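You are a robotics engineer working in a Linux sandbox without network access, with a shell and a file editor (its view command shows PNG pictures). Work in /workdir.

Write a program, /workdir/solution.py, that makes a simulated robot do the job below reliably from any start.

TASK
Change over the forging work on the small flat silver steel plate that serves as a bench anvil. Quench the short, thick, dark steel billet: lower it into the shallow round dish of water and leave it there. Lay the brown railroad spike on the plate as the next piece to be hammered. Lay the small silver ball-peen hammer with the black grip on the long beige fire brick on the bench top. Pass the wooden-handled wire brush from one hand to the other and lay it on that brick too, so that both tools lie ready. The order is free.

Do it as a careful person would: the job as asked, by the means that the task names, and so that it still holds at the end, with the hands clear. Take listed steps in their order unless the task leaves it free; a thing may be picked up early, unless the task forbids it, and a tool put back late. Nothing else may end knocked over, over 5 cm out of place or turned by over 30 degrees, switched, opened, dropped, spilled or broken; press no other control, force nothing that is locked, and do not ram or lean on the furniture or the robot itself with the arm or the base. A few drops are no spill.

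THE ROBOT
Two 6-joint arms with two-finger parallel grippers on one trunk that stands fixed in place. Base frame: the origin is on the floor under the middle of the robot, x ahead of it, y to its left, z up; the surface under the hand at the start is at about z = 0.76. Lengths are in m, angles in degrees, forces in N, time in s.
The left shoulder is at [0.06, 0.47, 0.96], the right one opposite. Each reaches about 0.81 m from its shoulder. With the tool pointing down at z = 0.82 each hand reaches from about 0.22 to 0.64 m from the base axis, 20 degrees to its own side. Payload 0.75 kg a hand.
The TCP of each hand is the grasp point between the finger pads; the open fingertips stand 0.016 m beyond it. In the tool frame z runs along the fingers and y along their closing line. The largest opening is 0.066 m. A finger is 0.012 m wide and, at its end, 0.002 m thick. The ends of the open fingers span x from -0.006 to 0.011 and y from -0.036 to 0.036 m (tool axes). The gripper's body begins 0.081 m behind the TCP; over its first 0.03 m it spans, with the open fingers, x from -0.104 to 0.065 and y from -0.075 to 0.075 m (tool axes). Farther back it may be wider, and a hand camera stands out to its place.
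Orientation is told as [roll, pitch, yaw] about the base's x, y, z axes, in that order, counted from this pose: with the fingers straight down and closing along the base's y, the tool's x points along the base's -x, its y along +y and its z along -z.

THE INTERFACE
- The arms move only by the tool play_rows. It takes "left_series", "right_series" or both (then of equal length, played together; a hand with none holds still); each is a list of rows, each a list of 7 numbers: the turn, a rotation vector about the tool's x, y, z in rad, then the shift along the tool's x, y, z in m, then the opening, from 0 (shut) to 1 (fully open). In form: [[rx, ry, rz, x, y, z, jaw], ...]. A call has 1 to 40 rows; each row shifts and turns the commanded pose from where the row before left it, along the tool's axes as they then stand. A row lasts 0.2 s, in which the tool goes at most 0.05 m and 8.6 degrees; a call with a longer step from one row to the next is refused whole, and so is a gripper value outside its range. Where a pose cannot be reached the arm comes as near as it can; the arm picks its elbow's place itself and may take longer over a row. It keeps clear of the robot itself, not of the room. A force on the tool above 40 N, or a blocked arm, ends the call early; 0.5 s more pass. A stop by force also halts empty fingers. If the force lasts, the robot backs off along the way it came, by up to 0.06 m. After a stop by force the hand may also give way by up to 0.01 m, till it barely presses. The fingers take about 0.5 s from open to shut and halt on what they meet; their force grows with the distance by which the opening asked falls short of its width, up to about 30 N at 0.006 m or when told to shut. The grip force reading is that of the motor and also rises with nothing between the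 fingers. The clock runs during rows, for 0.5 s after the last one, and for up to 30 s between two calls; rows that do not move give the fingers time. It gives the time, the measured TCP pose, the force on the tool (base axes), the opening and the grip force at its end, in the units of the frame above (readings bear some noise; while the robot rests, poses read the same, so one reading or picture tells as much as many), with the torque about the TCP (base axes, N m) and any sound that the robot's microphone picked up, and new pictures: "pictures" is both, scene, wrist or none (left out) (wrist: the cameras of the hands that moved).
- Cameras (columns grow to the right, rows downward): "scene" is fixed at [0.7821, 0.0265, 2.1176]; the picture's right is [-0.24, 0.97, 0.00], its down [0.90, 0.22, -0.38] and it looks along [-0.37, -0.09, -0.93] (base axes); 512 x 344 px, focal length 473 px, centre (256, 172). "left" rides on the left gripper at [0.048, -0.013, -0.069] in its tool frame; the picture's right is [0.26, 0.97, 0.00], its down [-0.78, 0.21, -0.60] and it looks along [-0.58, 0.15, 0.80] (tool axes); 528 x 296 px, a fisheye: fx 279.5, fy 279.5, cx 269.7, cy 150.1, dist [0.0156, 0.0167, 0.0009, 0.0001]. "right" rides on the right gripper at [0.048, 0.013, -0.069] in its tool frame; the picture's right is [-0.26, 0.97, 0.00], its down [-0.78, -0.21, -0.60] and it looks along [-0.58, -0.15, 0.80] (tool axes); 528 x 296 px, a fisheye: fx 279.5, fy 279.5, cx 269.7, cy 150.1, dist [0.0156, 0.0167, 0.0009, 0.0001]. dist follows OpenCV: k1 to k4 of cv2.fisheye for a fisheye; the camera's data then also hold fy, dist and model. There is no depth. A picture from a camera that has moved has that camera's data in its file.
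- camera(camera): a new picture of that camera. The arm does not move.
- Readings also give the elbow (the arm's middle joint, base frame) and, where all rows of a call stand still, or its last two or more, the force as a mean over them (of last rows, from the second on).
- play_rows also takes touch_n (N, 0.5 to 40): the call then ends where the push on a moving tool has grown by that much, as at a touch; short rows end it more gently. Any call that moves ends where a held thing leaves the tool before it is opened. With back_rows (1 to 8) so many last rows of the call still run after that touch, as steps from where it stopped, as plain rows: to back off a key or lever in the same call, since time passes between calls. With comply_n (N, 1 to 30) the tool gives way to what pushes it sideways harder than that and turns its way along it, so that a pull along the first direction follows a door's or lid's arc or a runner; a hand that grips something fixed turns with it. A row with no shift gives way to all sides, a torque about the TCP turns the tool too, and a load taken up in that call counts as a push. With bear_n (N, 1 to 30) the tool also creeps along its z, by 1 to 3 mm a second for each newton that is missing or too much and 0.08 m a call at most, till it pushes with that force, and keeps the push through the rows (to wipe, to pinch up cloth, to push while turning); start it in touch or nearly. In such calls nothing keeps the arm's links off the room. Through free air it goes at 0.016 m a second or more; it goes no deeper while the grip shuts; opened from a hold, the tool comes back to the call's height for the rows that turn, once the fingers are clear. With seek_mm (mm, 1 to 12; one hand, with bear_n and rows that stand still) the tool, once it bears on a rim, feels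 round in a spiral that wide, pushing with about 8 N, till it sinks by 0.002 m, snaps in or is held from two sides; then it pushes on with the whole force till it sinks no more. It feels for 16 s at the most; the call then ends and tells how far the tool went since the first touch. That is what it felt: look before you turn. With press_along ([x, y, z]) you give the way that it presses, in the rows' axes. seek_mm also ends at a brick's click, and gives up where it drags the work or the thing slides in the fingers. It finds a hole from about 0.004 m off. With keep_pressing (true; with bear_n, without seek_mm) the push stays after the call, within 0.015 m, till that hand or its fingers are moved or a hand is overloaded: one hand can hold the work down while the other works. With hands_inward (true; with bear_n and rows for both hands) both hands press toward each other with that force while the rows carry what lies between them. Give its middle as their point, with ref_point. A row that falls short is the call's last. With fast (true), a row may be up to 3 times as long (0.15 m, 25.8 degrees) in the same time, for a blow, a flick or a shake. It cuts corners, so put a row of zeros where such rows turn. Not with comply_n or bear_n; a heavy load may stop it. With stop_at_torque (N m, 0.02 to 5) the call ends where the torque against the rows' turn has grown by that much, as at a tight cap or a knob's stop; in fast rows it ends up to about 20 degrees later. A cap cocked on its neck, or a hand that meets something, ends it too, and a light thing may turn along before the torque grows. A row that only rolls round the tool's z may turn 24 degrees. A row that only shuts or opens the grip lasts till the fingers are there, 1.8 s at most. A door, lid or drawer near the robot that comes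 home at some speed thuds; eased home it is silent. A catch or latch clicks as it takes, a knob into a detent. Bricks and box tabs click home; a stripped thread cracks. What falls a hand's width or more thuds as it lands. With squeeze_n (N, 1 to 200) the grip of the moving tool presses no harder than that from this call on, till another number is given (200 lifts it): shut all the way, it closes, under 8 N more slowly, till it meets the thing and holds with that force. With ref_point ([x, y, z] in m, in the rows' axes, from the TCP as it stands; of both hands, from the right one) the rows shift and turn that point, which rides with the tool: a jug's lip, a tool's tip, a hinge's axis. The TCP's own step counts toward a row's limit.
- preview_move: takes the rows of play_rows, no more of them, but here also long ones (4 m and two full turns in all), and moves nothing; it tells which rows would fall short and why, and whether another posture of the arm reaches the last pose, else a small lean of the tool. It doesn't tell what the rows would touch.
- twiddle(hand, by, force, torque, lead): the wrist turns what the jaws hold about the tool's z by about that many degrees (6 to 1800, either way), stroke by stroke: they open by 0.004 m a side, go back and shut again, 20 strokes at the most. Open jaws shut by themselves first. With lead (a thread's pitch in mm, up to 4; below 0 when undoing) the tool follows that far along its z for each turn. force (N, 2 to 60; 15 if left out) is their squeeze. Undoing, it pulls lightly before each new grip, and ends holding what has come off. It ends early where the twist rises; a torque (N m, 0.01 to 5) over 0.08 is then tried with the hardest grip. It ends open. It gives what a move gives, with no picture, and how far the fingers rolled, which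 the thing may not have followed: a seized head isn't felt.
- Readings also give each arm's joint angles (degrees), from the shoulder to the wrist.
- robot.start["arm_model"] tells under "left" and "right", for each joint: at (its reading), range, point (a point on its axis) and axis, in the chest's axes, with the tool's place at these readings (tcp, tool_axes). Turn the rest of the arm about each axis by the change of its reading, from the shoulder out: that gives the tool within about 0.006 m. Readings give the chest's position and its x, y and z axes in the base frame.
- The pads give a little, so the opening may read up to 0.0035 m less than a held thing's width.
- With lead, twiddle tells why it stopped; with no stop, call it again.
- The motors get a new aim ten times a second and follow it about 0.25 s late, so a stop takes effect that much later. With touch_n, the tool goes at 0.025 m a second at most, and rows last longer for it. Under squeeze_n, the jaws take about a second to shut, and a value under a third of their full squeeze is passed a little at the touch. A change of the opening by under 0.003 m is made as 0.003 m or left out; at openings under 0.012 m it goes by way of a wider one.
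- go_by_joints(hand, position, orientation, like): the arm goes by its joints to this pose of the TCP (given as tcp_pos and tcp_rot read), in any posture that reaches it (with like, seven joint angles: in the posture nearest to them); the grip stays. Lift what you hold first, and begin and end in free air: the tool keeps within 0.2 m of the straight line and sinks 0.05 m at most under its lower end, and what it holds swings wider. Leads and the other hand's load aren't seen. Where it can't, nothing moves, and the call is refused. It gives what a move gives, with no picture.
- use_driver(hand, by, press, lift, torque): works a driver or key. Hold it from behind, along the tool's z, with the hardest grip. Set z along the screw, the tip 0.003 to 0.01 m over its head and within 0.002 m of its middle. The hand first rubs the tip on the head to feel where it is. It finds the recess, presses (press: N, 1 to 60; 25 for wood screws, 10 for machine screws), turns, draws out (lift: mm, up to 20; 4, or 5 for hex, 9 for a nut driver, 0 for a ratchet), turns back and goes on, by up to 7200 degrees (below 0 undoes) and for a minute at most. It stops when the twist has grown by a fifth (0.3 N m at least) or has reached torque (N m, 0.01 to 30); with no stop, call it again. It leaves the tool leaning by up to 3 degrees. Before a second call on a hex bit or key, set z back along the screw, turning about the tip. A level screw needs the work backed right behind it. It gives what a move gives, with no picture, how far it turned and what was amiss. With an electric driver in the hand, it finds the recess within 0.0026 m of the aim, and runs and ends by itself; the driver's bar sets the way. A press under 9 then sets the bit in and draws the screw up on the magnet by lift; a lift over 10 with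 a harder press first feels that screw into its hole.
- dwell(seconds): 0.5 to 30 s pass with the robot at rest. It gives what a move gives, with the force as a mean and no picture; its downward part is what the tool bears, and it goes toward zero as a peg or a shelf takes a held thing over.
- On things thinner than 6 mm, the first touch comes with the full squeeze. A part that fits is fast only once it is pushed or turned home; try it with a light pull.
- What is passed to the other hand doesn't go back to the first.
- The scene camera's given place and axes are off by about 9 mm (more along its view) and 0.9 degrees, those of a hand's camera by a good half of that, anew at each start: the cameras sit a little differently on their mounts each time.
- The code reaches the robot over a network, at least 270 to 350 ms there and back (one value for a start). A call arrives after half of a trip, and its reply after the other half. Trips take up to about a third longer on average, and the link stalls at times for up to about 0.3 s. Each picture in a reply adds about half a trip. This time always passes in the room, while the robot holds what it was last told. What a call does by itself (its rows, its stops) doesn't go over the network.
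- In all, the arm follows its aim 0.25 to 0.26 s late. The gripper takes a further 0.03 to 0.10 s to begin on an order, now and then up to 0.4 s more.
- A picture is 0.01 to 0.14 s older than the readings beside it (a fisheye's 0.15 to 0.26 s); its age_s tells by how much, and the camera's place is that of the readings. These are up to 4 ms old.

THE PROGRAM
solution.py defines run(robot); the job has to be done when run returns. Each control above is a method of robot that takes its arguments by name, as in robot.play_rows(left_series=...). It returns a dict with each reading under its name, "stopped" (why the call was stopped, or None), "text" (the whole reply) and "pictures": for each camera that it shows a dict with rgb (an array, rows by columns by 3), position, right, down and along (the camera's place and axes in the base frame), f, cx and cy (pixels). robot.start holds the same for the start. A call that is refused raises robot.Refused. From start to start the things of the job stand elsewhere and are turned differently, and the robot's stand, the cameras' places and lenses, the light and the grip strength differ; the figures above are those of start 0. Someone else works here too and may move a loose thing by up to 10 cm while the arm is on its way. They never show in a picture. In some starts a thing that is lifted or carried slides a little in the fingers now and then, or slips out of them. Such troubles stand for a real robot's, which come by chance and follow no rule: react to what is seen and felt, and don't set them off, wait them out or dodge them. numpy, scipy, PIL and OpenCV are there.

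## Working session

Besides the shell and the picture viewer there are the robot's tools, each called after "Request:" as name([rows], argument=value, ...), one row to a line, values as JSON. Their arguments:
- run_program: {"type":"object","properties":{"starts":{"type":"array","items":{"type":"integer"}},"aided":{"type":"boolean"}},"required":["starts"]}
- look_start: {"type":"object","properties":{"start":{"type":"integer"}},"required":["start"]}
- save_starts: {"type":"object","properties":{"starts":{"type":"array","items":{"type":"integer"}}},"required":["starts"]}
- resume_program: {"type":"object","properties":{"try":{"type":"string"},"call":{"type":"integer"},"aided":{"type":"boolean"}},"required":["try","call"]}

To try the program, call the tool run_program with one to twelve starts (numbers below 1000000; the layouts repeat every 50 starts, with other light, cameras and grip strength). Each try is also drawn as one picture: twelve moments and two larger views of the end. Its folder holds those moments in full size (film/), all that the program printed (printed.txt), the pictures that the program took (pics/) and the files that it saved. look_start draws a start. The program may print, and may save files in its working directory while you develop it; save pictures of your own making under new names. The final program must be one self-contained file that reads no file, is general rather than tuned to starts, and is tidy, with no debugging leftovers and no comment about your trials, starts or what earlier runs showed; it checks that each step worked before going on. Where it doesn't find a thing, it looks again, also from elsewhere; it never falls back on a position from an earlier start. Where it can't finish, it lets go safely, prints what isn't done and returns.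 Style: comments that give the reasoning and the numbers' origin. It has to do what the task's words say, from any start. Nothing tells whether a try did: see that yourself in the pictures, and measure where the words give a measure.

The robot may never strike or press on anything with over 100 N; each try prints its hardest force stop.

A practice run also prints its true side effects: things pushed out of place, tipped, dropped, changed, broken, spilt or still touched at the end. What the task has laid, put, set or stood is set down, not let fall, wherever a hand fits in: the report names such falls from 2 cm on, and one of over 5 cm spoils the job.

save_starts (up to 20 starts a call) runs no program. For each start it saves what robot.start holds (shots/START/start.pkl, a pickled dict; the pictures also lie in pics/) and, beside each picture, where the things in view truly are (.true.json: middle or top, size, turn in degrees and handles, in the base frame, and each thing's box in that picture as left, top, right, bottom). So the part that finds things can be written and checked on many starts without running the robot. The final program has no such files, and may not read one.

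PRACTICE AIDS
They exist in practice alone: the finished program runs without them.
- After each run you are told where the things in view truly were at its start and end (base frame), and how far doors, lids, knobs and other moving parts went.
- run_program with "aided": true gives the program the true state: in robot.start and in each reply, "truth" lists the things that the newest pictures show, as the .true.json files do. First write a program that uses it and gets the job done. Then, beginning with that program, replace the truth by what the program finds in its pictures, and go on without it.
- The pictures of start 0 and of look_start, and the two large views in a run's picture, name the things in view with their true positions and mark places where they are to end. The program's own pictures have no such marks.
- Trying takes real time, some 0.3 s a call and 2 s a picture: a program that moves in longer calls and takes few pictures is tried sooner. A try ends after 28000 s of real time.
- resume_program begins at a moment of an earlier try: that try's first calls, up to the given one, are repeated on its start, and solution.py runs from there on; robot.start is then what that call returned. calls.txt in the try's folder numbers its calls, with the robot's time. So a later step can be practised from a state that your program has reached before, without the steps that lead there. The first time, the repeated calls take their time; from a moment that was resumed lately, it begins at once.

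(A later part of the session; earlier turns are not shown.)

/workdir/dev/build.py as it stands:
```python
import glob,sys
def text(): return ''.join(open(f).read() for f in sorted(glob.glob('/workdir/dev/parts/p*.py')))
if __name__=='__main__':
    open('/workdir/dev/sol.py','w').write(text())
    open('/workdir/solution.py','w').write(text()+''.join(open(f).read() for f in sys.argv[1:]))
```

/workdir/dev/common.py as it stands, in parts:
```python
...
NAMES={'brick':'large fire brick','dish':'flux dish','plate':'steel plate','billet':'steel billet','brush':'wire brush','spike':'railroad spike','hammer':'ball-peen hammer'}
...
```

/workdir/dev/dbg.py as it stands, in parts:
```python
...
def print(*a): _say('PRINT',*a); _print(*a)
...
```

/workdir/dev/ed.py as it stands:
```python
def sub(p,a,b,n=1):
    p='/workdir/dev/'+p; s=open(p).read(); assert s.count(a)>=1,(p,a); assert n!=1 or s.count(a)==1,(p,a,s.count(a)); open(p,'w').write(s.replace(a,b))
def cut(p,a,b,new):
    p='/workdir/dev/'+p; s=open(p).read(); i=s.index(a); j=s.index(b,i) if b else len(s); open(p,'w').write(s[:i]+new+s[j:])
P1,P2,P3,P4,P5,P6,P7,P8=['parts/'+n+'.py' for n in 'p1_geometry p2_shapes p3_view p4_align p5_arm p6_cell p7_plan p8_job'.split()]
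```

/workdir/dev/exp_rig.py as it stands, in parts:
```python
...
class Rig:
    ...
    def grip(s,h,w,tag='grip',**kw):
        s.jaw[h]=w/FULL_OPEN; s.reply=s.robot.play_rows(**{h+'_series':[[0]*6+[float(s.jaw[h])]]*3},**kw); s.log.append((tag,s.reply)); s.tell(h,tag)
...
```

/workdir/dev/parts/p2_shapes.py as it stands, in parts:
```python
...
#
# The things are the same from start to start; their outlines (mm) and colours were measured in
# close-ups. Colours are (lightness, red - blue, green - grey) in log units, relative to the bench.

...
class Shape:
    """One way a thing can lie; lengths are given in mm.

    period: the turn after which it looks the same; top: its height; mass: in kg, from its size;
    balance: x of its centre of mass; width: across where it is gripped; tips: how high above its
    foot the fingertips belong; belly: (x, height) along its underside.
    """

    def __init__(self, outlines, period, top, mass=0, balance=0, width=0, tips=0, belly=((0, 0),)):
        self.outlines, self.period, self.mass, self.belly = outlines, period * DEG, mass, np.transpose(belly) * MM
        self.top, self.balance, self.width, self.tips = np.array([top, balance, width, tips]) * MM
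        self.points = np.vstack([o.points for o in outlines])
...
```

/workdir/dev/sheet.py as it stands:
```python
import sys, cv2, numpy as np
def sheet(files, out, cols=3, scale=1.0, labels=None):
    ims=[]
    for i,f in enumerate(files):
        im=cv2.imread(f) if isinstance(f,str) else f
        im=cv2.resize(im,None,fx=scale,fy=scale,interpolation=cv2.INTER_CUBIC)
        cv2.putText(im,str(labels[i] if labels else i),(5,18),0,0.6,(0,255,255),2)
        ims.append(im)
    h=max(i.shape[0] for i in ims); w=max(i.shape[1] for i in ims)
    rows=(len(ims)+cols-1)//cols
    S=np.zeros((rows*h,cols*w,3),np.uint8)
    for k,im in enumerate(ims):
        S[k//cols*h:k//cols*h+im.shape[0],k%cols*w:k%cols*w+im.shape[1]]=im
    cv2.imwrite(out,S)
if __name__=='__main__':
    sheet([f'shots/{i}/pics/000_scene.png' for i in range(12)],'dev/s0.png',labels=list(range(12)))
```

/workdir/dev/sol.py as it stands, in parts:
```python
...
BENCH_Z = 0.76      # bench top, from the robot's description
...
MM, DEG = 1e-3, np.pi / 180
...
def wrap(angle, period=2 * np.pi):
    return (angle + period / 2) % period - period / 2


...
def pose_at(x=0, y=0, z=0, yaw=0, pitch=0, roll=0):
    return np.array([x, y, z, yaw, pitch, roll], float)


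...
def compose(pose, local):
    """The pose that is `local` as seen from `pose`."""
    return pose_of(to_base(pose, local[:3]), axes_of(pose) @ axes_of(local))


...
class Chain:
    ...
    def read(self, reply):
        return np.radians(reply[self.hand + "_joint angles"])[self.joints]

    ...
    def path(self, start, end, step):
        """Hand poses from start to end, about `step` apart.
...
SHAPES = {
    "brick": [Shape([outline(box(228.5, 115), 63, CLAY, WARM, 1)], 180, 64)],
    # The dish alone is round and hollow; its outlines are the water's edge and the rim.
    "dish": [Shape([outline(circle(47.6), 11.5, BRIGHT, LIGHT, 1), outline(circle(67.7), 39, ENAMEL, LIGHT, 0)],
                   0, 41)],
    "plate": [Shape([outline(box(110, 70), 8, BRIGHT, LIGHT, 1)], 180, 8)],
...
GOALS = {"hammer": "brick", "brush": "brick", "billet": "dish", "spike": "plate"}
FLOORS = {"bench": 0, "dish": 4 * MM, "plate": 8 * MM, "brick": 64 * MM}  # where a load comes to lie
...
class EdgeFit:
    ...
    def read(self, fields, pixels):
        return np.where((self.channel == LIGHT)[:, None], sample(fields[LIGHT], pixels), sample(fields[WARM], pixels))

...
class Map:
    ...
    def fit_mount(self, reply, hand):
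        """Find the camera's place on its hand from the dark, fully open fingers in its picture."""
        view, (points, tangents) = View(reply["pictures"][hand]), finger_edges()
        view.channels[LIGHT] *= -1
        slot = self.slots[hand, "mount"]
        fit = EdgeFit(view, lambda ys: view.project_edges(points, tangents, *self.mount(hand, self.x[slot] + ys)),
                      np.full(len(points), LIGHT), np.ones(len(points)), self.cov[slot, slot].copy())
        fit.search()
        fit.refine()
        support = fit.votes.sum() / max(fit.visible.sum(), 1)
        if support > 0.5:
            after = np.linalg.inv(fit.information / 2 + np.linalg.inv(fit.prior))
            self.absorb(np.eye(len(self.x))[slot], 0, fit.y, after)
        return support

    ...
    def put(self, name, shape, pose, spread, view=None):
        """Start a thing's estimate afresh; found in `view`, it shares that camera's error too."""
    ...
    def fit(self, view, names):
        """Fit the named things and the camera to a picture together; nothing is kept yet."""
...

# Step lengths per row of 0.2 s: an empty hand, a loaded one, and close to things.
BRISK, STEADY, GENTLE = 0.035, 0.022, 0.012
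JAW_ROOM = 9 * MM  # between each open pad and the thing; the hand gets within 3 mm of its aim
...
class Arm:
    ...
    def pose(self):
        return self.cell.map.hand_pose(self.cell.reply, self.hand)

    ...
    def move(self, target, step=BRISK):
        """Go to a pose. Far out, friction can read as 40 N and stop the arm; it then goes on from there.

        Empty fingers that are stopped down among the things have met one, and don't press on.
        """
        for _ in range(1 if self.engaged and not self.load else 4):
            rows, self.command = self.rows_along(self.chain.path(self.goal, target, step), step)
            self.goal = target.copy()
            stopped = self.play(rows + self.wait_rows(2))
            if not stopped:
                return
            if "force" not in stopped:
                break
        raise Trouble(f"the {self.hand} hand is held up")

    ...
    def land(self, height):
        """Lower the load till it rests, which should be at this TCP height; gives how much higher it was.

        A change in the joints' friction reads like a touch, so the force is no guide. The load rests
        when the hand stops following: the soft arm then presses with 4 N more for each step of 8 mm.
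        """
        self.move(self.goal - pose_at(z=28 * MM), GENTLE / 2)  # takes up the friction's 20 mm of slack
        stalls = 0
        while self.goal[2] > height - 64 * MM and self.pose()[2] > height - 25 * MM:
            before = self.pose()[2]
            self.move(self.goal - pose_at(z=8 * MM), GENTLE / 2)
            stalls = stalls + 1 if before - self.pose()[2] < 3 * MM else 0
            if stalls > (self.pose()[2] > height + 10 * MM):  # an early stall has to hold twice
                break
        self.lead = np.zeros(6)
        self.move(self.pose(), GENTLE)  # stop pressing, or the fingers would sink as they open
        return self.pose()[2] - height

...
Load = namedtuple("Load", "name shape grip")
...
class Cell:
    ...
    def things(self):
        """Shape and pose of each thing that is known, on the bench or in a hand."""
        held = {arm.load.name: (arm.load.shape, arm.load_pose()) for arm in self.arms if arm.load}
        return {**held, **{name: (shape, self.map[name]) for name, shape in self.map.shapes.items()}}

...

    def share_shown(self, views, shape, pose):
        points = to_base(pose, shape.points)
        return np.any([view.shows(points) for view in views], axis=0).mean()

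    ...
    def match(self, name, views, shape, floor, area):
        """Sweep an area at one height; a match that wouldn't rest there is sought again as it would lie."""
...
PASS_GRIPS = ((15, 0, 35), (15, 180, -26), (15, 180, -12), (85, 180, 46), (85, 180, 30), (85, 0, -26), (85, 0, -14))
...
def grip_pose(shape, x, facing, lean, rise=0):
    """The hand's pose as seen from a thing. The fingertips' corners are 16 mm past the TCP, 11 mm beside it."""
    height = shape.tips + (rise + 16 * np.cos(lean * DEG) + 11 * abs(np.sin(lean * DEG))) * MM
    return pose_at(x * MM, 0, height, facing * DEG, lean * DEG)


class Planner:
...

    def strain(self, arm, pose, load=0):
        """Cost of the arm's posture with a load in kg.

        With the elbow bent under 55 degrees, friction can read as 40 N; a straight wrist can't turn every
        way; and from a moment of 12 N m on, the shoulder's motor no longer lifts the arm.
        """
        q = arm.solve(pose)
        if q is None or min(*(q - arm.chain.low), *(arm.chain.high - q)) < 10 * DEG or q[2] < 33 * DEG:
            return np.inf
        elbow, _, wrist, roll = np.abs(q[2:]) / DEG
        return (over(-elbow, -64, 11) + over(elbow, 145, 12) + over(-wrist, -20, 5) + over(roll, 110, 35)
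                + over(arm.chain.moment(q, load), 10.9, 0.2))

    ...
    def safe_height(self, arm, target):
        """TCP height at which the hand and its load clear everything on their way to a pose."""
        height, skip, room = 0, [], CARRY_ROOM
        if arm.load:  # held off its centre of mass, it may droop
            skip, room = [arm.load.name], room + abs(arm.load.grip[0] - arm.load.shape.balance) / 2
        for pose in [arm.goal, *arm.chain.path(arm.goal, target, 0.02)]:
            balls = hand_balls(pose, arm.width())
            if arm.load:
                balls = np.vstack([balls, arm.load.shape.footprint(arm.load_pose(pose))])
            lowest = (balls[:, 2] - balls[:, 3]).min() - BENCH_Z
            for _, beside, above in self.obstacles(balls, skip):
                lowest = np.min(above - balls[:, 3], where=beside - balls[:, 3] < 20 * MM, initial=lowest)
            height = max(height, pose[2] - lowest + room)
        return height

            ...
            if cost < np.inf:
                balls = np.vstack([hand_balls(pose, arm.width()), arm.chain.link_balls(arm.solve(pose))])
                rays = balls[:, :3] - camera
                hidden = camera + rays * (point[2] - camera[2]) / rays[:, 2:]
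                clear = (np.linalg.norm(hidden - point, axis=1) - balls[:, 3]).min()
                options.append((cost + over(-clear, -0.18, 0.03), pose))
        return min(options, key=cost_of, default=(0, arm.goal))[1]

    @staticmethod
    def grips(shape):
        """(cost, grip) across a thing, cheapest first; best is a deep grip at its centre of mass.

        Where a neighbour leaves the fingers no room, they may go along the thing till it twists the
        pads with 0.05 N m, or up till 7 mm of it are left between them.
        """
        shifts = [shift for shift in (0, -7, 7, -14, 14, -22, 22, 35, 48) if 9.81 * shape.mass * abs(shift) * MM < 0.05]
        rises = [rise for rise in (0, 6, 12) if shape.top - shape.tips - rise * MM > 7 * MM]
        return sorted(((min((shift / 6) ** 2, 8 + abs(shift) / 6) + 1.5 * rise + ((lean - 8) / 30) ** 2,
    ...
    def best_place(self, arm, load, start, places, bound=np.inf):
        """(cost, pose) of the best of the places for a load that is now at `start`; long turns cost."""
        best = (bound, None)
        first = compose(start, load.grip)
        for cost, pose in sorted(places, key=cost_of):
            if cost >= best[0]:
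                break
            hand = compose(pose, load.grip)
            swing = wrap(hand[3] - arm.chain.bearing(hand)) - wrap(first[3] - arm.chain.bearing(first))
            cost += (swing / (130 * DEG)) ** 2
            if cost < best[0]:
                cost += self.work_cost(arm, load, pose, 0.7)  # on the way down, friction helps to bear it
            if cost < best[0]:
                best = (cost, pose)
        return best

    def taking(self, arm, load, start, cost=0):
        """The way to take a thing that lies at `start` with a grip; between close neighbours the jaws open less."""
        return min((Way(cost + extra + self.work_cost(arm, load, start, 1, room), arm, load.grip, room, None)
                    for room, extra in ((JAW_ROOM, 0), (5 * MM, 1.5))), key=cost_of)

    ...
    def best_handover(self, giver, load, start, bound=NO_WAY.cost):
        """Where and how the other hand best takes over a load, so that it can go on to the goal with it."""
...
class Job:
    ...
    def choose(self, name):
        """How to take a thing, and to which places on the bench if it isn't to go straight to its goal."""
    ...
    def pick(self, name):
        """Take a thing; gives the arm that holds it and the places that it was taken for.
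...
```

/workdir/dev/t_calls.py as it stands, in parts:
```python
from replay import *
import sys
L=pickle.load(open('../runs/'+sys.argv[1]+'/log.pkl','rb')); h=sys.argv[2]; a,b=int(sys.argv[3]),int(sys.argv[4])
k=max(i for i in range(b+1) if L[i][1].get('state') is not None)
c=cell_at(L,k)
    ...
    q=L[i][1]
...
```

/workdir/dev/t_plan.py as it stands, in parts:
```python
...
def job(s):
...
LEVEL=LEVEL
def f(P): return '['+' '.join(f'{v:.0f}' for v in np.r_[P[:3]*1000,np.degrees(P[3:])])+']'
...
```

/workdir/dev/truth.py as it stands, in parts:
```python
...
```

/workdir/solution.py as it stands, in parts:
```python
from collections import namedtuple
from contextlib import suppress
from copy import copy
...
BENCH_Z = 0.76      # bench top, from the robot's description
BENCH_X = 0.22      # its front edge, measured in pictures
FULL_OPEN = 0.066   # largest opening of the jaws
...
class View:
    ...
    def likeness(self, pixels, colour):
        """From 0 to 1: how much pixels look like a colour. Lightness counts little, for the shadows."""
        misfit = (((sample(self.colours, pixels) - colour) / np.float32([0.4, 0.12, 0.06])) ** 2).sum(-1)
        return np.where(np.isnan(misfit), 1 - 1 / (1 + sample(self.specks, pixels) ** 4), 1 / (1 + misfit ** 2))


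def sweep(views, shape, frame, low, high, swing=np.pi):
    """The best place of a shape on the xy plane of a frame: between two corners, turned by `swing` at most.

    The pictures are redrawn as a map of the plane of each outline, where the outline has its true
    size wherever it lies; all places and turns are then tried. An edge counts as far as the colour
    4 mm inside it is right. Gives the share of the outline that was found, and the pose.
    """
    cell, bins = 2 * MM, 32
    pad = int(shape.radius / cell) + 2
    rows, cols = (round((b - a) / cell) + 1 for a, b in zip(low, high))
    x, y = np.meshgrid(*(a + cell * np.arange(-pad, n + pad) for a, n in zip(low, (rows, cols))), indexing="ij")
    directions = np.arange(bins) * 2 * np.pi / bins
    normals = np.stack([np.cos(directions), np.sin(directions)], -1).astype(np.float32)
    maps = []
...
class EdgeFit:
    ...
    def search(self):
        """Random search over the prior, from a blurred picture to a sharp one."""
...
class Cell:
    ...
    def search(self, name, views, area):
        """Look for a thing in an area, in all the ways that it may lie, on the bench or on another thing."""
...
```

```bash
cd /workdir/dev && python3 t_calls.py 026_start88 left 78 92 billet; python3 t_calls.py 026_start88 left 60 64 brush; cat > t_turn.py <<'EOF'
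from t_plan import *
for s in range(40):
    j=job(s); sh=SHAPES['brush'][0]; p=j.map['brush']; P=j.plan
    w,_=j.choose('hammer'); j.map.put('hammer',SHAPES['hammer'][0],w.place*[1,1,1,1,0,0],LEVEL)
    best={}
    for g in PASS_GRIPS:
        load=Load('brush',sh,grip_pose(sh,*g)); pick=P.taking(j.left,load,p)
        if pick.cost<60:
            on=P.best_handover(j.left,load,p)
            if on.arm:
                j.left.load=load; j.left.goal=compose(p,load.grip); sv=j.map.shapes.pop('brush'); h=P.safe_height(j.left,compose(on.place,load.grip))-j.left.goal[2]; j.left.load=None; j.map.shapes['brush']=sv
                t=abs(wrap(on.place[3]-p[3]))/DEG; k=t>90
                if k not in best or pick.cost+on.cost<best[k][0]: best[k]=(pick.cost+on.cost,f'{pick.cost+on.cost:4.1f} pick {pick.cost:.1f} {g} turn {t:.0f} h {h*1000:.0f}')
    if True in best and (False not in best or best[True][0]<best[False][0]): print(s,f(p),'TURN',best[True][1],'| else',best.get(False,(0,None))[1],flush=True)
    else: print(s,f(p),best[False][1],flush=True)
EOF
timeout 560 python3 t_turn.py
```

```text
78 P [406. 372. 863.] [-60.  22.  -2.] miss [ -4.8   8.7 -18.2] F [17.7, -2.1, -9.2] w 0.0276 33.2 rows 19 ([0.411, 0.367, 0.843], -61.0, 4, [0.829, 0.857]) 
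81 P [408. 372. 837.] [-61.  23.   0.] miss [ -7.5   8.2 -32.1] F [3.1, 0.0, 4.1] w 0.0276 33.2 rows 6 ([0.414, 0.368, 0.817], -61.0, 5, [0.802, 0.832]) 
82 P [403. 380. 807.] [-60.  20.  -0.] miss [-1.9  0.2 -1.3] F [3.4, 0.6, 3.3] w 0.0276 33.0 rows 5 ([0.408, 0.377, 0.786], -61.0, 2, [0.773, 0.799]) 
83 P [409. 377. 794.] [-61.  22.   1.] miss [ -7.9   3.6 -16.5] F [-6.0, 4.2, 31.1] w 0.0278 33.6 rows 7 ([0.414, 0.373, 0.775], -61.0, 0, [0.764, 0.786]) 
84 P [411. 376. 790.] [-61.  22.   2.] miss [-10.    4.1 -21. ] F [-11.4, 2.5, 34.4] w 0.0278 32.9 rows 4 ([0.416, 0.373, 0.775], -61.0, 0, [0.764, 0.786]) 
85 P [411. 375. 783.] [-61.  22.   2.] miss [-10.6   5.4 -21.9] F [3.1, 0.3, 3.1] w 0.0278 33.1 rows 4 ([0.416, 0.373, 0.775], -61.0, 0, [0.764, 0.786]) stopped in row 4 (left hand): the force on the tool passed i
86 P [412. 375. 783.] [-61.  22.   2.] miss [-11.2   5.1 -21.6] F [-10.7, 1.0, 35.4] w 0.0278 33.1 rows 6 ([0.417, 0.373, 0.775], -61.0, 1, [0.764, 0.786]) 
87 P [413. 375. 783.] [-61.  22.   2.] miss [-12.    5.7 -30. ] F [1.5, 1.0, 1.5] w 0.0278 32.9 rows 4 ([0.418, 0.373, 0.775], -61.0, 1, [0.764, 0.786]) stopped in row 2 (left hand): the force on the tool passed i
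88 P [414. 375. 783.] [-61.  23.   3.] miss [-13.    5.8 -29.7] F [3.9, 0.1, 2.4] w 0.0278 33.0 rows 8 ([0.42, 0.373, 0.775], -61.0, 1, [0.764, 0.787]) stopped in row 6 (left hand): the force on the tool passed i
89 P [415. 375. 783.] [-62.  23.   3.] miss [-14.4   5.8 -30.1] F [3.4, 2.0, 3.4] w 0.0278 33.1 rows 8 ([0.421, 0.372, 0.775], -61.0, 2, [0.764, 0.787]) stopped in row 7 (left hand): the force on the tool passed i
90 P [416. 374. 784.] [-62.  23.   3.] miss [-15.    6.  -30.3] F [2.7, 0.8, 2.7] w 0.0278 33.3 rows 8 ([0.421, 0.372, 0.775], -61.0, 2, [0.764, 0.787]) stopped in row 6 (left hand): the force on the tool passed i
91 P [408. 377. 832.] [-61.  21.   2.] miss [ 8.1 -2.6 16.6] F [-0.4, 0.7, -16.6] w 0.0276 33.3 rows 8 ([0.412, 0.376, 0.823], -61.0, 2, [0.81, 0.835]) 
92 P [416. 373. 848.] [-62.  23.   3.] miss [0.3 1.2 0.2] F [-1.1, -1.1, -15.9] w 0.0276 32.9 rows 4 ([0.421, 0.372, 0.84], -61.0, 2, [0.828, 0.851]) 
61 P [312. 297. 787.] [-94. -26.   0.] miss [ 0.  -0.6 -1.9] F [-2.2, 0.3, 5.5] w 0.0581 0.1 rows 8 ([0.318, 0.284, 0.779], 84.0, 84, [0.757, 0.8]) 
62 P [313. 297. 786.] [-94. -26.   0.] miss [-0.6 -0.5 -1.2] F [-2.3, 2.5, 6.2] w 0.036 32.4 rows 3 ([0.32, 0.284, 0.779], 84.0, 84, [0.757, 0.801]) 
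63 P [310. 299. 889.] [-95. -27.  -1.] miss [ 2.4 -3.1 10.3] F [3.3, -2.1, 1.4] w 0.0 25.0 rows 12 ([0.262, 0.244, 0.774], 93.0, 83, [0.757, 0.792]) stopped in row 12 (left hand): the held thing left the tool;
64 P [309. 299. 889.] [-95. -27.  -1.] miss [ 0.2 -0.2  0.4] F [3.4, -3.2, 1.7] w 0.018 0.1 rows 3 ([0.262, 0.244, 0.774], 93.0, 83, [0.757, 0.792]) 
0 [293 181 760 96 0 0]  2.7 pick 0.2 (85, 180, 30) turn 6 h 87
1 [270 150 760 -90 0 0]  2.8 pick 0.1 (15, 0, 35) turn 0 h 49
2 [270 100 760 -90 0 0]  1.7 pick 0.0 (15, 0, 35) turn 0 h 49
3 [270 200 760 -90 0 0]  3.0 pick 0.4 (15, 0, 35) turn 0 h 49
4 [310 145 760 84 0 0]  2.4 pick 0.0 (85, 0, -26) turn 6 h 46
5 [286 101 760 -81 0 0] 13.8 pick 0.6 (15, 0, 35) turn 9 h 49
6 [270 200 760 -90 0 0]  4.3 pick 0.7 (15, 0, 35) turn 0 h 49
7 [330 258 760 -83 0 0]  1.7 pick 0.3 (15, 0, 35) turn 7 h 63
8 [270 150 760 -90 0 0]  1.5 pick 0.1 (15, 0, 35) turn 0 h 74
9 [287 119 760 -91 0 0]  2.3 pick 0.0 (15, 180, -26) turn 1 h 49
10 [260 64 760 -92 0 0]  3.2 pick 0.0 (15, 0, 35) turn 2 h 49
11 [264 117 760 -91 0 0]  2.0 pick 0.0 (15, 0, 35) turn 1 h 49
12 [316 307 760 -40 0 0] TURN  4.2 pick 0.0 (85, 0, -26) turn 130 h 126 | else 14.4 pick 12.3 (15, 180, -26) turn 50 h 63
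13 [270 100 760 -90 0 0]  1.3 pick 0.0 (15, 0, 35) turn 0 h 49
14 [361 241 760 57 0 0] TURN  3.1 pick 0.8 (15, 0, 35) turn 147 h 121 | else  3.3 pick 0.0 (85, 0, -26) turn 33 h 76
15 [270 50 760 -90 0 0]  1.3 pick 0.0 (15, 0, 35) turn 0 h 49
16 [249 102 760 -89 0 0]  3.0 pick 0.3 (15, 180, -26) turn 1 h 62
17 [265 183 760 84 0 0]  3.4 pick 0.0 (85, 0, -26) turn 6 h 62
18 [283 282 760 63 0 0]  3.1 pick 0.2 (85, 0, -26) turn 27 h 87
19 [270 100 760 -90 0 0]  1.3 pick 0.0 (15, 0, 35) turn 0 h 49
20 [270 150 760 -90 0 0]  3.6 pick 0.1 (15, 0, 35) turn 0 h 74
21 [270 150 760 -90 0 0]  3.9 pick 0.1 (15, 0, 35) turn 0 h 49
22 [288 214 760 76 0 0]  2.4 pick 0.0 (85, 0, -26) turn 14 h 62
23 [313 82 760 -87 0 0]  1.2 pick 0.0 (15, 0, 35) turn 3 h 33
24 [299 271 760 90 0 0]  3.0 pick 0.5 (85, 0, -26) turn 0 h 87
25 [254 222 760 -92 0 0] TURN  4.5 pick 0.1 (85, 0, -26) turn 178 h 126 | else  4.6 pick 0.0 (15, 180, -26) turn 2 h 49
26 [305 164 760 -80 0 0]  2.0 pick 0.1 (15, 0, 35) turn 10 h 38
27 [307 140 760 100 0 0]  2.0 pick 0.0 (85, 0, -26) turn 10 h 62
28 [314 193 760 -88 0 0]  2.2 pick 0.1 (15, 0, 35) turn 2 h 49
29 [303 178 760 123 0 0] TURN  3.3 pick 0.0 (15, 180, -26) turn 147 h 113 | else 17.0 pick 9.6 (85, 180, 30) turn 33 h 77
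30 [267 150 760 89 0 0]  3.4 pick 0.2 (85, 180, 30) turn 1 h 87
31 [258 53 760 90 0 0]  2.7 pick 0.0 (85, 0, -26) turn 0 h 87
32 [284 288 760 -116 0 0]  2.2 pick 0.0 (15, 180, -26) turn 26 h 49
33 [249 192 760 88 0 0]  2.4 pick 0.1 (85, 0, -26) turn 2 h 62
34 [250 186 760 84 0 0]  2.0 pick 0.0 (85, 0, -26) turn 6 h 62
35 [263 232 760 102 0 0]  3.4 pick 0.4 (85, 0, -14) turn 12 h 84
36 [268 101 760 -89 0 0]  1.4 pick 0.0 (15, 0, 35) turn 1 h 49
37 [313 69 760 78 0 0]  1.9 pick 0.0 (85, 0, -26) turn 12 h 46
38 [254 272 760 85 0 0]  3.4 pick 0.8 (85, 0, -26) turn 5 h 87
39 [319 183 760 86 0 0]  3.4 pick 0.0 (85, 0, -26) turn 4 h 62
```

```bash
cd /workdir/dev && cat > t_landf.py <<'EOF'
from common import *
import re,os
rows=[]
for d in sorted(glob.glob('../runs/02*')):
    if not os.path.exists(d+'/trace.txt'): continue
    tr=open(d+'/trace.txt').read().split('\n'); L=load(d); a=None
    for l in tr:
        m=re.match(r'\s*(\d+) t\d+ > set_down (\w+) .*\] (\w+)',l)
        if m: a,h,fl=int(m[1]),m[2],m[3]
        m=re.match(r'\s*(\d+) t\d+   land',l)
        if m and a:
            b=int(m[1]); seq=[]
            for i in range(a+1,b):
                q=L[i][1]; T={t['name']:t for t in q.get('truth') or []}
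                seq.append((q[h+'_wrist_force'][2],q[h+'_tcp_pos'][2],q['goal'][h][2],T))
            # which thing: the one that moved most
            def zz(T,n): return T.get(n,{}).get('foot_top_z',[np.nan])[0]
            names=[NAMES[n] for n in GOALS]; n=max(names,key=lambda n:np.nan_to_num(zz(seq[0][3],n)-zz(seq[-1][3],n)))
            floor=BENCH_Z+FLOORS[fl]
            k0=[k for k in range(1,len(seq)) if seq[k-1][2]-seq[k][2]>.025]
            if k0:
                for k in range(k0[-1],len(seq)):
                    rows.append((d[8:],fl,n,k-k0[-1],len(seq)-1-k,seq[k][0],seq[k][0]-seq[k0[-1]-1][0],zz(seq[k][3],n)-floor,seq[k-1][1]-seq[k][1]))
            a=None
pickle.dump(rows,open('landf.pkl','wb'))
F=np.array([r[3:] for r in rows]); air=F[:,4]>.002; con=F[:,4]<=.002
print(len(F),'air',air.sum(),np.percentile(F[air,2],[0,5,50,95,99,100]),'contact',con.sum(),np.percentile(F[con,2],[0,5,25,50,75,95,99,100]))
last=F[:,1]==0; print('last',np.percentile(F[last,2],[0,5,25,50,75,95,99,100]))
for r in rows:
    if r[5]>27 or (r[7]>.002 and r[5]>13): print(r[:5],np.round(r[5:7]),np.round(np.array(r[7:])*1000))
EOF
timeout 560 python3 t_landf.py
```

```text
756 air 70 [-0.8  1.6  5.  27.  31.9 36.1] contact 686 [ 1.   6.4 10.5 14.2 18.4 25.5 32.3 35.8]
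last [ 4.1  5.7 14.3 17.5 20.7 27.4 34.2 35.8]
('020_start21', 'dish', 'steel billet', 2, 0) [31. 27.] [0. 1.]
('020_start30', 'dish', 'steel billet', 3, 2) [31. 30.] [0. 3.]
('020_start30', 'dish', 'steel billet', 5, 0) [29. 28.] [ 0. -0.]
('020_start38', 'dish', 'steel billet', 1, 0) [33. 29.] [0. 2.]
('020_start79', 'bench', 'ball-peen hammer', 0, 1) [18. 13.] [59. 19.]
('020_start79', 'bench', 'ball-peen hammer', 1, 0) [25. 21.] [59.  0.]
('021_start10', 'brick', 'wire brush', 1, 0) [28. 23.] [-0.  0.]
('021_start14', 'plate', 'railroad spike', 0, 5) [26. 21.] [18.  0.]
('021_start14', 'plate', 'railroad spike', 2, 3) [28. 23.] [16.  0.]
('021_start14', 'plate', 'railroad spike', 5, 0) [30. 25.] [15.  0.]
('021_start24', 'dish', 'steel billet', 1, 0) [35. 32.] [0. 0.]
('021_start26', 'brick', 'ball-peen hammer', 1, 0) [34. 33.] [-3.  0.]
('021_start26', 'brick', 'wire brush', 1, 0) [27. 22.] [-3.  1.]
('021_start6', 'plate', 'railroad spike', 1, 8) [29. 12.] [21.  0.]
('021_start6', 'plate', 'railroad spike', 5, 4) [36. 19.] [21. -0.]
('021_start6', 'plate', 'railroad spike', 9, 0) [29. 12.] [-1.  0.]
('022_start52', 'dish', 'steel billet', 2, 0) [32. 30.] [0. 0.]
('022_start59', 'dish', 'steel billet', 1, 0) [28. 25.] [0. 1.]
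('023_start70', 'dish', 'steel billet', 1, 0) [27. 25.] [0. 0.]
('024_start51', 'bench', 'wire brush', 1, 0) [31. 26.] [-2.  0.]
('024_start74', 'dish', 'steel billet', 1, 0) [29. 28.] [0. 1.]
('025_start76', 'brick', 'ball-peen hammer', 1, 0) [28. 29.] [-2.  1.]
('025_start82', 'dish', 'steel billet', 1, 2) [27. 26.] [0. 5.]
('025_start82', 'dish', 'steel billet', 3, 0) [32. 31.] [0. 0.]
('025_start86', 'dish', 'steel billet', 1, 0) [33. 30.] [0. 0.]
('026_start106', 'brick', 'wire brush', 0, 2) [28. 21.] [-5.  5.]
('026_start106', 'brick', 'wire brush', 1, 1) [32. 25.] [-5.  0.]
('026_start106', 'brick', 'wire brush', 2, 0) [36. 29.] [-5.  0.]
('026_start136', 'dish', 'steel billet', 1, 0) [34. 33.] [ 0. -0.]
('026_start88', 'dish', 'steel billet', 1, 0) [35. 32.] [0. 0.]
```

```bash
cd /workdir/dev && cat > edit19.py <<'EOF'
from ed import *
sub(P5,'''# Step lengths per row of 0.2 s: an empty hand, a loaded one, and close to things.
BRISK, STEADY, GENTLE = 0.035, 0.022, 0.012''','''# Step lengths per row of 0.2 s: an empty hand, a loaded one, close to things, and about to touch.
BRISK, STEADY, GENTLE, CREEP = 0.035, 0.022, 0.012, 0.006''')
sub(P5,'''        Empty fingers that are stopped down among the things have met one, and don't press on.
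        """
        for _ in range(1 if self.engaged and not self.load else 4):''','''        A creeping hand, or empty fingers down among the things, have met something and don't press on.
        """
        for _ in range(1 if step == CREEP or (self.engaged and not self.load) else 4):''')
cut(P5,'''        A change in the joints' friction reads like a touch''','''        self.lead = np.zeros(6)
        self.move(self.pose()''','''        The joints' friction reads like a touch of 15 N, so the force tells only where the arm is stiff.
        Elsewhere the load rests when the hand stops following; each further step presses with 4 N more.
        """
        stalls, slack = 0, 20 * MM  # the first step also has to take up the friction's slack
        while self.goal[2] > height - 64 * MM and self.pose()[2] > height - 25 * MM:
            before = self.pose()[2]
            self.move(self.goal - pose_at(z=8 * MM + slack), CREEP)
            pressing = self.cell.reply[self.hand + "_wrist_force"][2] > 22
            stalls = stalls + 1 if pressing or (before - self.pose()[2] < 3 * MM and not slack) else 0
            slack = 0
            if stalls > (self.pose()[2] > height + 10 * MM):  # an early stall has to hold twice
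                break
''')
sub(P8,'GENTLE / 2','CREEP',n=2)
sub(P7,'abs(arm.load.grip[0] - arm.load.shape.balance) / 2','abs(arm.load.grip[0] - arm.load.shape.balance) / 4')
sub(P7,'(swing / (130 * DEG)) ** 2','(swing / (100 * DEG)) ** 2')
EOF
python3 edit19.py && grep -n "GENTLE / 2" parts/*.py; (timeout 280 python3 t_plan3.py 0 $(seq 0 19) > /tmp/p1.txt & timeout 280 python3 t_plan3.py 0 $(seq 20 39) > /tmp/p2.txt; wait); cat /tmp/p1.txt /tmp/p2.txt | sed 's/ e[0-9]* w[-0-9]* r[-0-9]*//g'
```

```text
 0 | ham 0.1 r | bru 2.7 l (85,30) > (15,-26) lay 1.1 v31 s0 t0 | bil 2.4 r RELAY(17) 280 80 760 0.0 l | spi 0.0 r 8
 1 | ham 0.1 r | bru 2.9 l (15,35) > (85,-26) lay 2.0 v-31 s0 t6 | bil 2.7 l | spi 0.2 l 3
 2 | ham 0.9 r | bru 2.0 l (15,35) > (85,46) lay 1.2 v-31 s0 t0 | bil 3.0 r RELAY(21) 280 80 760 0.0 l | spi 0.0 r 6
 3 | ham 0.2 r | bru 3.2 l (15,35) > (85,-26) lay 2.0 v31 s0 t6 | bil 0.0 l | spi 0.0 l 3
 4 | ham 0.9 r | bru 2.5 l (85,-26) > (15,35) lay 1.4 v-31 s0 t0 | bil 1.4 l | spi 1.2 l 4
 5 | ham 1.4 r | bru 10.3 l (15,35) > (85,-26) lay 8.9 v33 s-7 t12 | bil 2.8 l | spi 1.3 r 7
 6 | ham 0.5 r | bru 4.8 l (15,35) > (85,46) lay 3.2 v-31 s0 t0 | bil 0.0 l | spi 0.0 l 3
 7 | ham 0.0 r | bru 1.7 l (15,35) > (85,-26) lay 0.5 v31 s0 t0 | bil 2.8 l | spi 0.3 l 3
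 8 | ham 0.0 r | bru 1.5 l (15,35) > (85,46) lay 0.6 v31 s0 t0 | bil 2.8 l | spi 1.1 r 3
 9 | ham 0.3 r | bru 2.4 l (15,-26) > (85,30) lay 0.9 v31 s0 t0 | bil 0.0 l | spi 0.0 l 2
10 | ham 0.3 r | bru 3.4 l (15,35) > (85,-14) lay 2.2 v-31 s0 t6 | bil 2.8 l | spi 0.2 l 2
11 | ham 0.9 r | bru 2.3 l (15,35) > (85,46) lay 1.5 v-31 s0 t0 | bil 0.0 l | spi 0.0 l 3
12 | ham 0.1 r | bru 5.1 l (85,-26) > (15,35) lay 1.6 v29 s-7 t0 | bil 0.0 l | spi 0.0 l 2
13 | ham 0.0 r | bru 1.3 l (15,35) > (85,-26) lay 0.5 v31 s0 t0 | bil 3.0 r RELAY(21) 280 80 760 0.0 l | spi 0.0 r 6
14 | ham 0.2 r | bru 3.5 l (85,-26) > (15,35) lay 1.8 v29 s-7 t0 | bil 3.6 l | spi 0.2 l 4
15 | ham 0.1 r | bru 1.4 l (15,35) > (85,46) lay 0.5 v31 s0 t0 | bil 2.6 r RELAY(23) 280 80 760 0.2 l | spi 0.0 r 7
16 | ham 0.0 r | bru 3.1 l (15,-26) > (85,30) lay 1.6 v31 s0 t0 | bil 2.4 r RELAY(60) 280 80 760 0.0 l | spi 0.3 r 7
17 | ham 0.5 r | bru 3.6 l (85,-26) > (15,35) lay 2.3 v-29 s-7 t0 | bil 2.9 r RELAY(21) 320 80 760 0.0 l | spi 0.5 r 8
18 | ham 0.1 r | bru 3.3 l (85,-26) > (15,35) lay 1.3 v31 s0 t0 | bil 2.8 l | spi 0.2 l 4
19 | ham 0.2 r | bru 1.4 l (15,35) > (85,46) lay 0.6 v-31 s0 t0 | bil 2.9 r RELAY(25) 320 80 760 3.1 l | spi 1.0 r 8
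20 | ham 0.2 r | bru 3.8 l (15,35) > (85,-14) lay 2.1 v31 s0 t6 | bil 2.8 l | spi 0.2 l 3
21 | ham 0.1 r | bru 4.1 l (15,35) > (85,-14) lay 2.8 v31 s0 t6 | bil 2.8 l | spi 0.2 l 4
22 | ham 0.5 r | bru 2.9 l (85,-26) > (15,35) lay 1.5 v31 s0 t0 | bil 3.0 r RELAY(21) 280 80 760 0.0 l | spi 0.0 r 7
23 | ham 0.4 r | bru 1.2 l (15,35) > (85,46) lay 0.5 v-31 s0 t0 | bil 3.0 r RELAY(60) 320 80 760 5.2 l | spi 0.0 r 7
24 | ham 0.1 r | bru 3.0 l (85,-26) > (15,35) lay 1.2 v31 s0 t0 | bil 0.0 l | spi 0.5 l 3
25 | ham 0.5 r | bru 5.0 l (15,-26) > (85,30) lay 2.8 v31 s0 t0 | bil 2.9 r RELAY(21) 320 80 760 0.0 l | spi 0.2 r 8
26 | ham 0.0 r | bru 2.2 l (15,35) > (85,-26) lay 0.8 v31 s0 t0 | bil 2.9 r RELAY(21) 320 80 760 0.0 l | spi 0.8 r 7
27 | ham 1.3 r | bru 2.2 l (85,-26) > (15,35) lay 1.2 v31 s0 t0 | bil 20.3 l | spi 0.6 l 6
28 | ham 0.2 r | bru 2.4 l (15,35) > (85,-14) lay 1.1 v-31 s0 t0 | bil 2.8 l | spi 0.2 l 3
29 | ham 1.0 r | bru 4.4 l (15,-26) > (85,30) lay 1.0 v-31 s0 t0 | bil 2.9 r RELAY(21) 320 80 760 0.0 l | spi 0.9 r 6
30 | ham 0.2 r | bru 3.6 l (85,30) > (15,-26) lay 1.5 v-31 s0 t0 | bil 7.5 r | spi 0.0 r 7
31 | ham 0.2 r | bru 2.7 l (85,-26) > (15,35) lay 1.4 v31 s0 t0 | bil 3.2 r RELAY(21) 280 80 760 0.0 l | spi 0.0 r 8
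32 | ham 0.1 r | bru 2.4 l (15,-26) > (85,30) lay 0.8 v-31 s0 t0 | bil 0.0 l | spi 0.0 l 2
33 | ham 0.0 r | bru 2.5 l (85,-26) > (15,35) lay 1.1 v-31 s0 t0 | bil 2.8 l | spi 0.2 l 3
34 | ham 0.4 r | bru 2.4 l (85,-26) > (15,35) lay 1.6 v-31 s0 t0 | bil 2.9 r RELAY(21) 320 80 760 0.0 l | spi 0.1 r 8
35 | ham 0.4 r | bru 3.9 l (85,-14) > (15,35) lay 1.7 v31 s0 t0 | bil 0.0 l | spi 0.0 l 3
36 | ham 0.1 r | bru 1.4 l (15,35) > (85,46) lay 0.6 v31 s0 t0 | bil 0.0 l | spi 0.0 l 2
37 | ham 0.9 r | bru 2.2 l (85,-26) > (15,35) lay 1.1 v31 s0 t0 | bil 14.4 r RELAY(60) 320 40 760 0.5 l | spi 1.4 r 8
38 | ham 0.0 r | bru 3.5 l (85,-26) > (15,35) lay 1.1 v-31 s0 t0 | bil 0.0 l | spi 0.0 l 3
39 | ham 1.0 r | bru 3.6 l (85,-26) > (15,35) lay 1.4 v31 s0 t0 | bil 4.3 r RELAY(21) 320 80 760 0.0 l | spi 1.5 r 8
```

```bash
cd /workdir/dev && cat > edit20.py <<'EOF'
from ed import *
sub(P1,'from collections import namedtuple\n','''"""Change over the forging work: billet into the dish, spike onto the plate, hammer and brush onto the brick.

The job is a loop: look at the bench, do the next open step, and look again, till all four things are
seen in place. A thing that was moved or has slipped is thus simply found and taken anew.

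- `sweep` finds a thing's outline in the pictures, and `EdgeFit` sharpens its place.
- `Map` holds those places together with the errors of the arms' readings and of the cameras.
- `Arm` takes the soft arms to true poses, notices a lost load, and feels when a load rests.
- `Cell` keeps track of which things are known, and checks them against new pictures.
- `Planner` chooses grips and places by reach, clearance and the load on the shoulder.
- `Job` takes, passes on and sets down, and checks each step before it goes on.
"""
from collections import namedtuple
''')
sub(P1,'# its front edge, measured in pictures','# the nearest that its front edge comes, measured in pictures')
sub(P2,'# The things are the same from start to start; their outlines (mm) and colours were measured in\n# close-ups. Colours are',
       '# The things\' outlines (mm) and colours were measured in close-ups, their masses reckoned from their\n# sizes. Colours are')
sub(P2,'mass: in kg, from its size;','mass: in kg;')
sub(P3,'''        """From 0 to 1: how much pixels look like a colour. Lightness counts little, for the shadows."""''',
       '''        """From 0 to 1: how much pixels look like a colour, or speckled. Lightness counts little, for the shadows."""''')
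sub(P3,'''    4 mm inside it is right. Gives the share of the outline that was found, and the pose.''',
       '''    4 mm inside it is right; round bristles, only the specks there count. Gives the share of the
    outline that was found, and the pose.''')
EOF
python3 edit20.py; cat > lint.py <<'EOF'
import ast,re,sys,collections
src=open('/workdir/solution.py').read(); t=ast.parse(src)
for i,l in enumerate(src.split('\n'),1):
    if len(l)>120: print('long',i,len(l))
    if l!=l.rstrip(): print('trail',i)
words=collections.Counter()
for n in ast.walk(t):
    if isinstance(n,ast.Name) and isinstance(n.ctx,ast.Load): words[n.id]+=1
    if isinstance(n,ast.Attribute) and isinstance(n.ctx,ast.Load): words[n.attr]+=1
for n in ast.walk(t):
    names=[]
    if isinstance(n,(ast.FunctionDef,ast.ClassDef)): names=[n.name]
    if isinstance(n,ast.Name) and isinstance(n.ctx,ast.Store): names=[n.id]
    if isinstance(n,ast.Attribute) and isinstance(n.ctx,ast.Store): names=[n.attr]
    if isinstance(n,ast.alias): names=[n.asname or n.name]
    for k in names:
        if not words[k] and not k.startswith('_'): print('unused',k,n.lineno)
for f in ast.walk(t):
    if isinstance(f,ast.FunctionDef):
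        used={n.id for n in ast.walk(f) if isinstance(n,ast.Name) and isinstance(n.ctx,ast.Load)}
        for k in {n.id for n in ast.walk(f) if isinstance(n,ast.Name) and isinstance(n.ctx,ast.Store)}|{a.arg for a in f.args.args}:
            if k not in used and k!='_': print('local unused',f.name,k)
print(len(src.split('\n')),'lines'); print([l.strip()[:110] for l in src.split('\n') if re.search(r'truth|open\(|pickle|\bruns?\b|trial|start \d',l)])
EOF
python3 build.py && python3 lint.py; grep -n "fit_mount\|return support" parts/*.py; sed -n 1,12p parts/p2_shapes.py
```

```text
unused layer 464
unused layer 467
local unused sweep layer
local unused share_shown self
local unused strain self
1622 lines
["# A pose is (x, y, z, yaw, pitch, roll) in m and rad. A thing's x axis runs from its tail to its", "# head, and its origin lies on whatever it rests on. A hand's origin is its TCP, its z axis runs up", "# An outline runs counter-clockwise round a level face. It is looked for in the picture's", 'def run(self):', 'def run(robot):', 'Job(robot).run()']
parts/p4_align.py:148:    def fit_mount(self, reply, hand):
parts/p4_align.py:161:        return support
parts/p6_cell.py:34:            self.map.fit_mount(self.reply, hand)
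parts/p6_cell.py:44:            self.map.fit_mount(self.reply, camera)


# -------------------------------------------------------------------- things
#
# The things' outlines (mm) and colours were measured in close-ups, their masses reckoned from their
# sizes. Colours are (lightness, red - blue, green - grey) in log units, relative to the bench.

LIGHT, WARM = 0, 1
WOOD, RUST, CLAY = (0.1, 0.23, 0.02), (-0.07, 0.26, -0.035), (0.27, 0.16, 0.03)
STEEL, DARK_STEEL, RUBBER = (0.1, -0.04, 0.01), (-0.14, -0.09, -0.02), (-0.33, 0, 0)
BRIGHT, ENAMEL = (0.28, -0.03, 0), (-0.22, -0.04, 0)
SPECKLED = (np.nan,) * 3  # bristles have no one colour and no sharp edge
```

```bash
cd /workdir/dev && cat > edit21.py <<'EOF'
from ed import *
sub(P4,'''        support = fit.votes.sum() / max(fit.visible.sum(), 1)
        if support > 0.5:''','''        if fit.votes.sum() > 0.5 * fit.visible.sum():''')
sub(P4,'''        return support
''','')
sub(P6,'''    def share_shown(self, views, shape, pose):''','''    @staticmethod
    def share_shown(views, shape, pose):''')
sub(P7,'''    def strain(self, arm, pose, load=0):''','''    @staticmethod
    def strain(arm, pose, load=0):''')
EOF
python3 edit21.py; python3 build.py && python3 lint.py | head -5; python3 build.py dbg.py
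```

```text
unused layer 464
unused layer 467
local unused sweep layer
1622 lines
["# A pose is (x, y, z, yaw, pitch, roll) in m and rad. A thing's x axis runs from its tail to its", "# head, and its origin lies on whatever it rests on. A hand's origin is its TCP, its z axis runs up", "# An outline runs counter-clockwise round a level face. It is looked for in the picture's", 'def run(self):', 'def run(robot):', 'Job(robot).run()']
```

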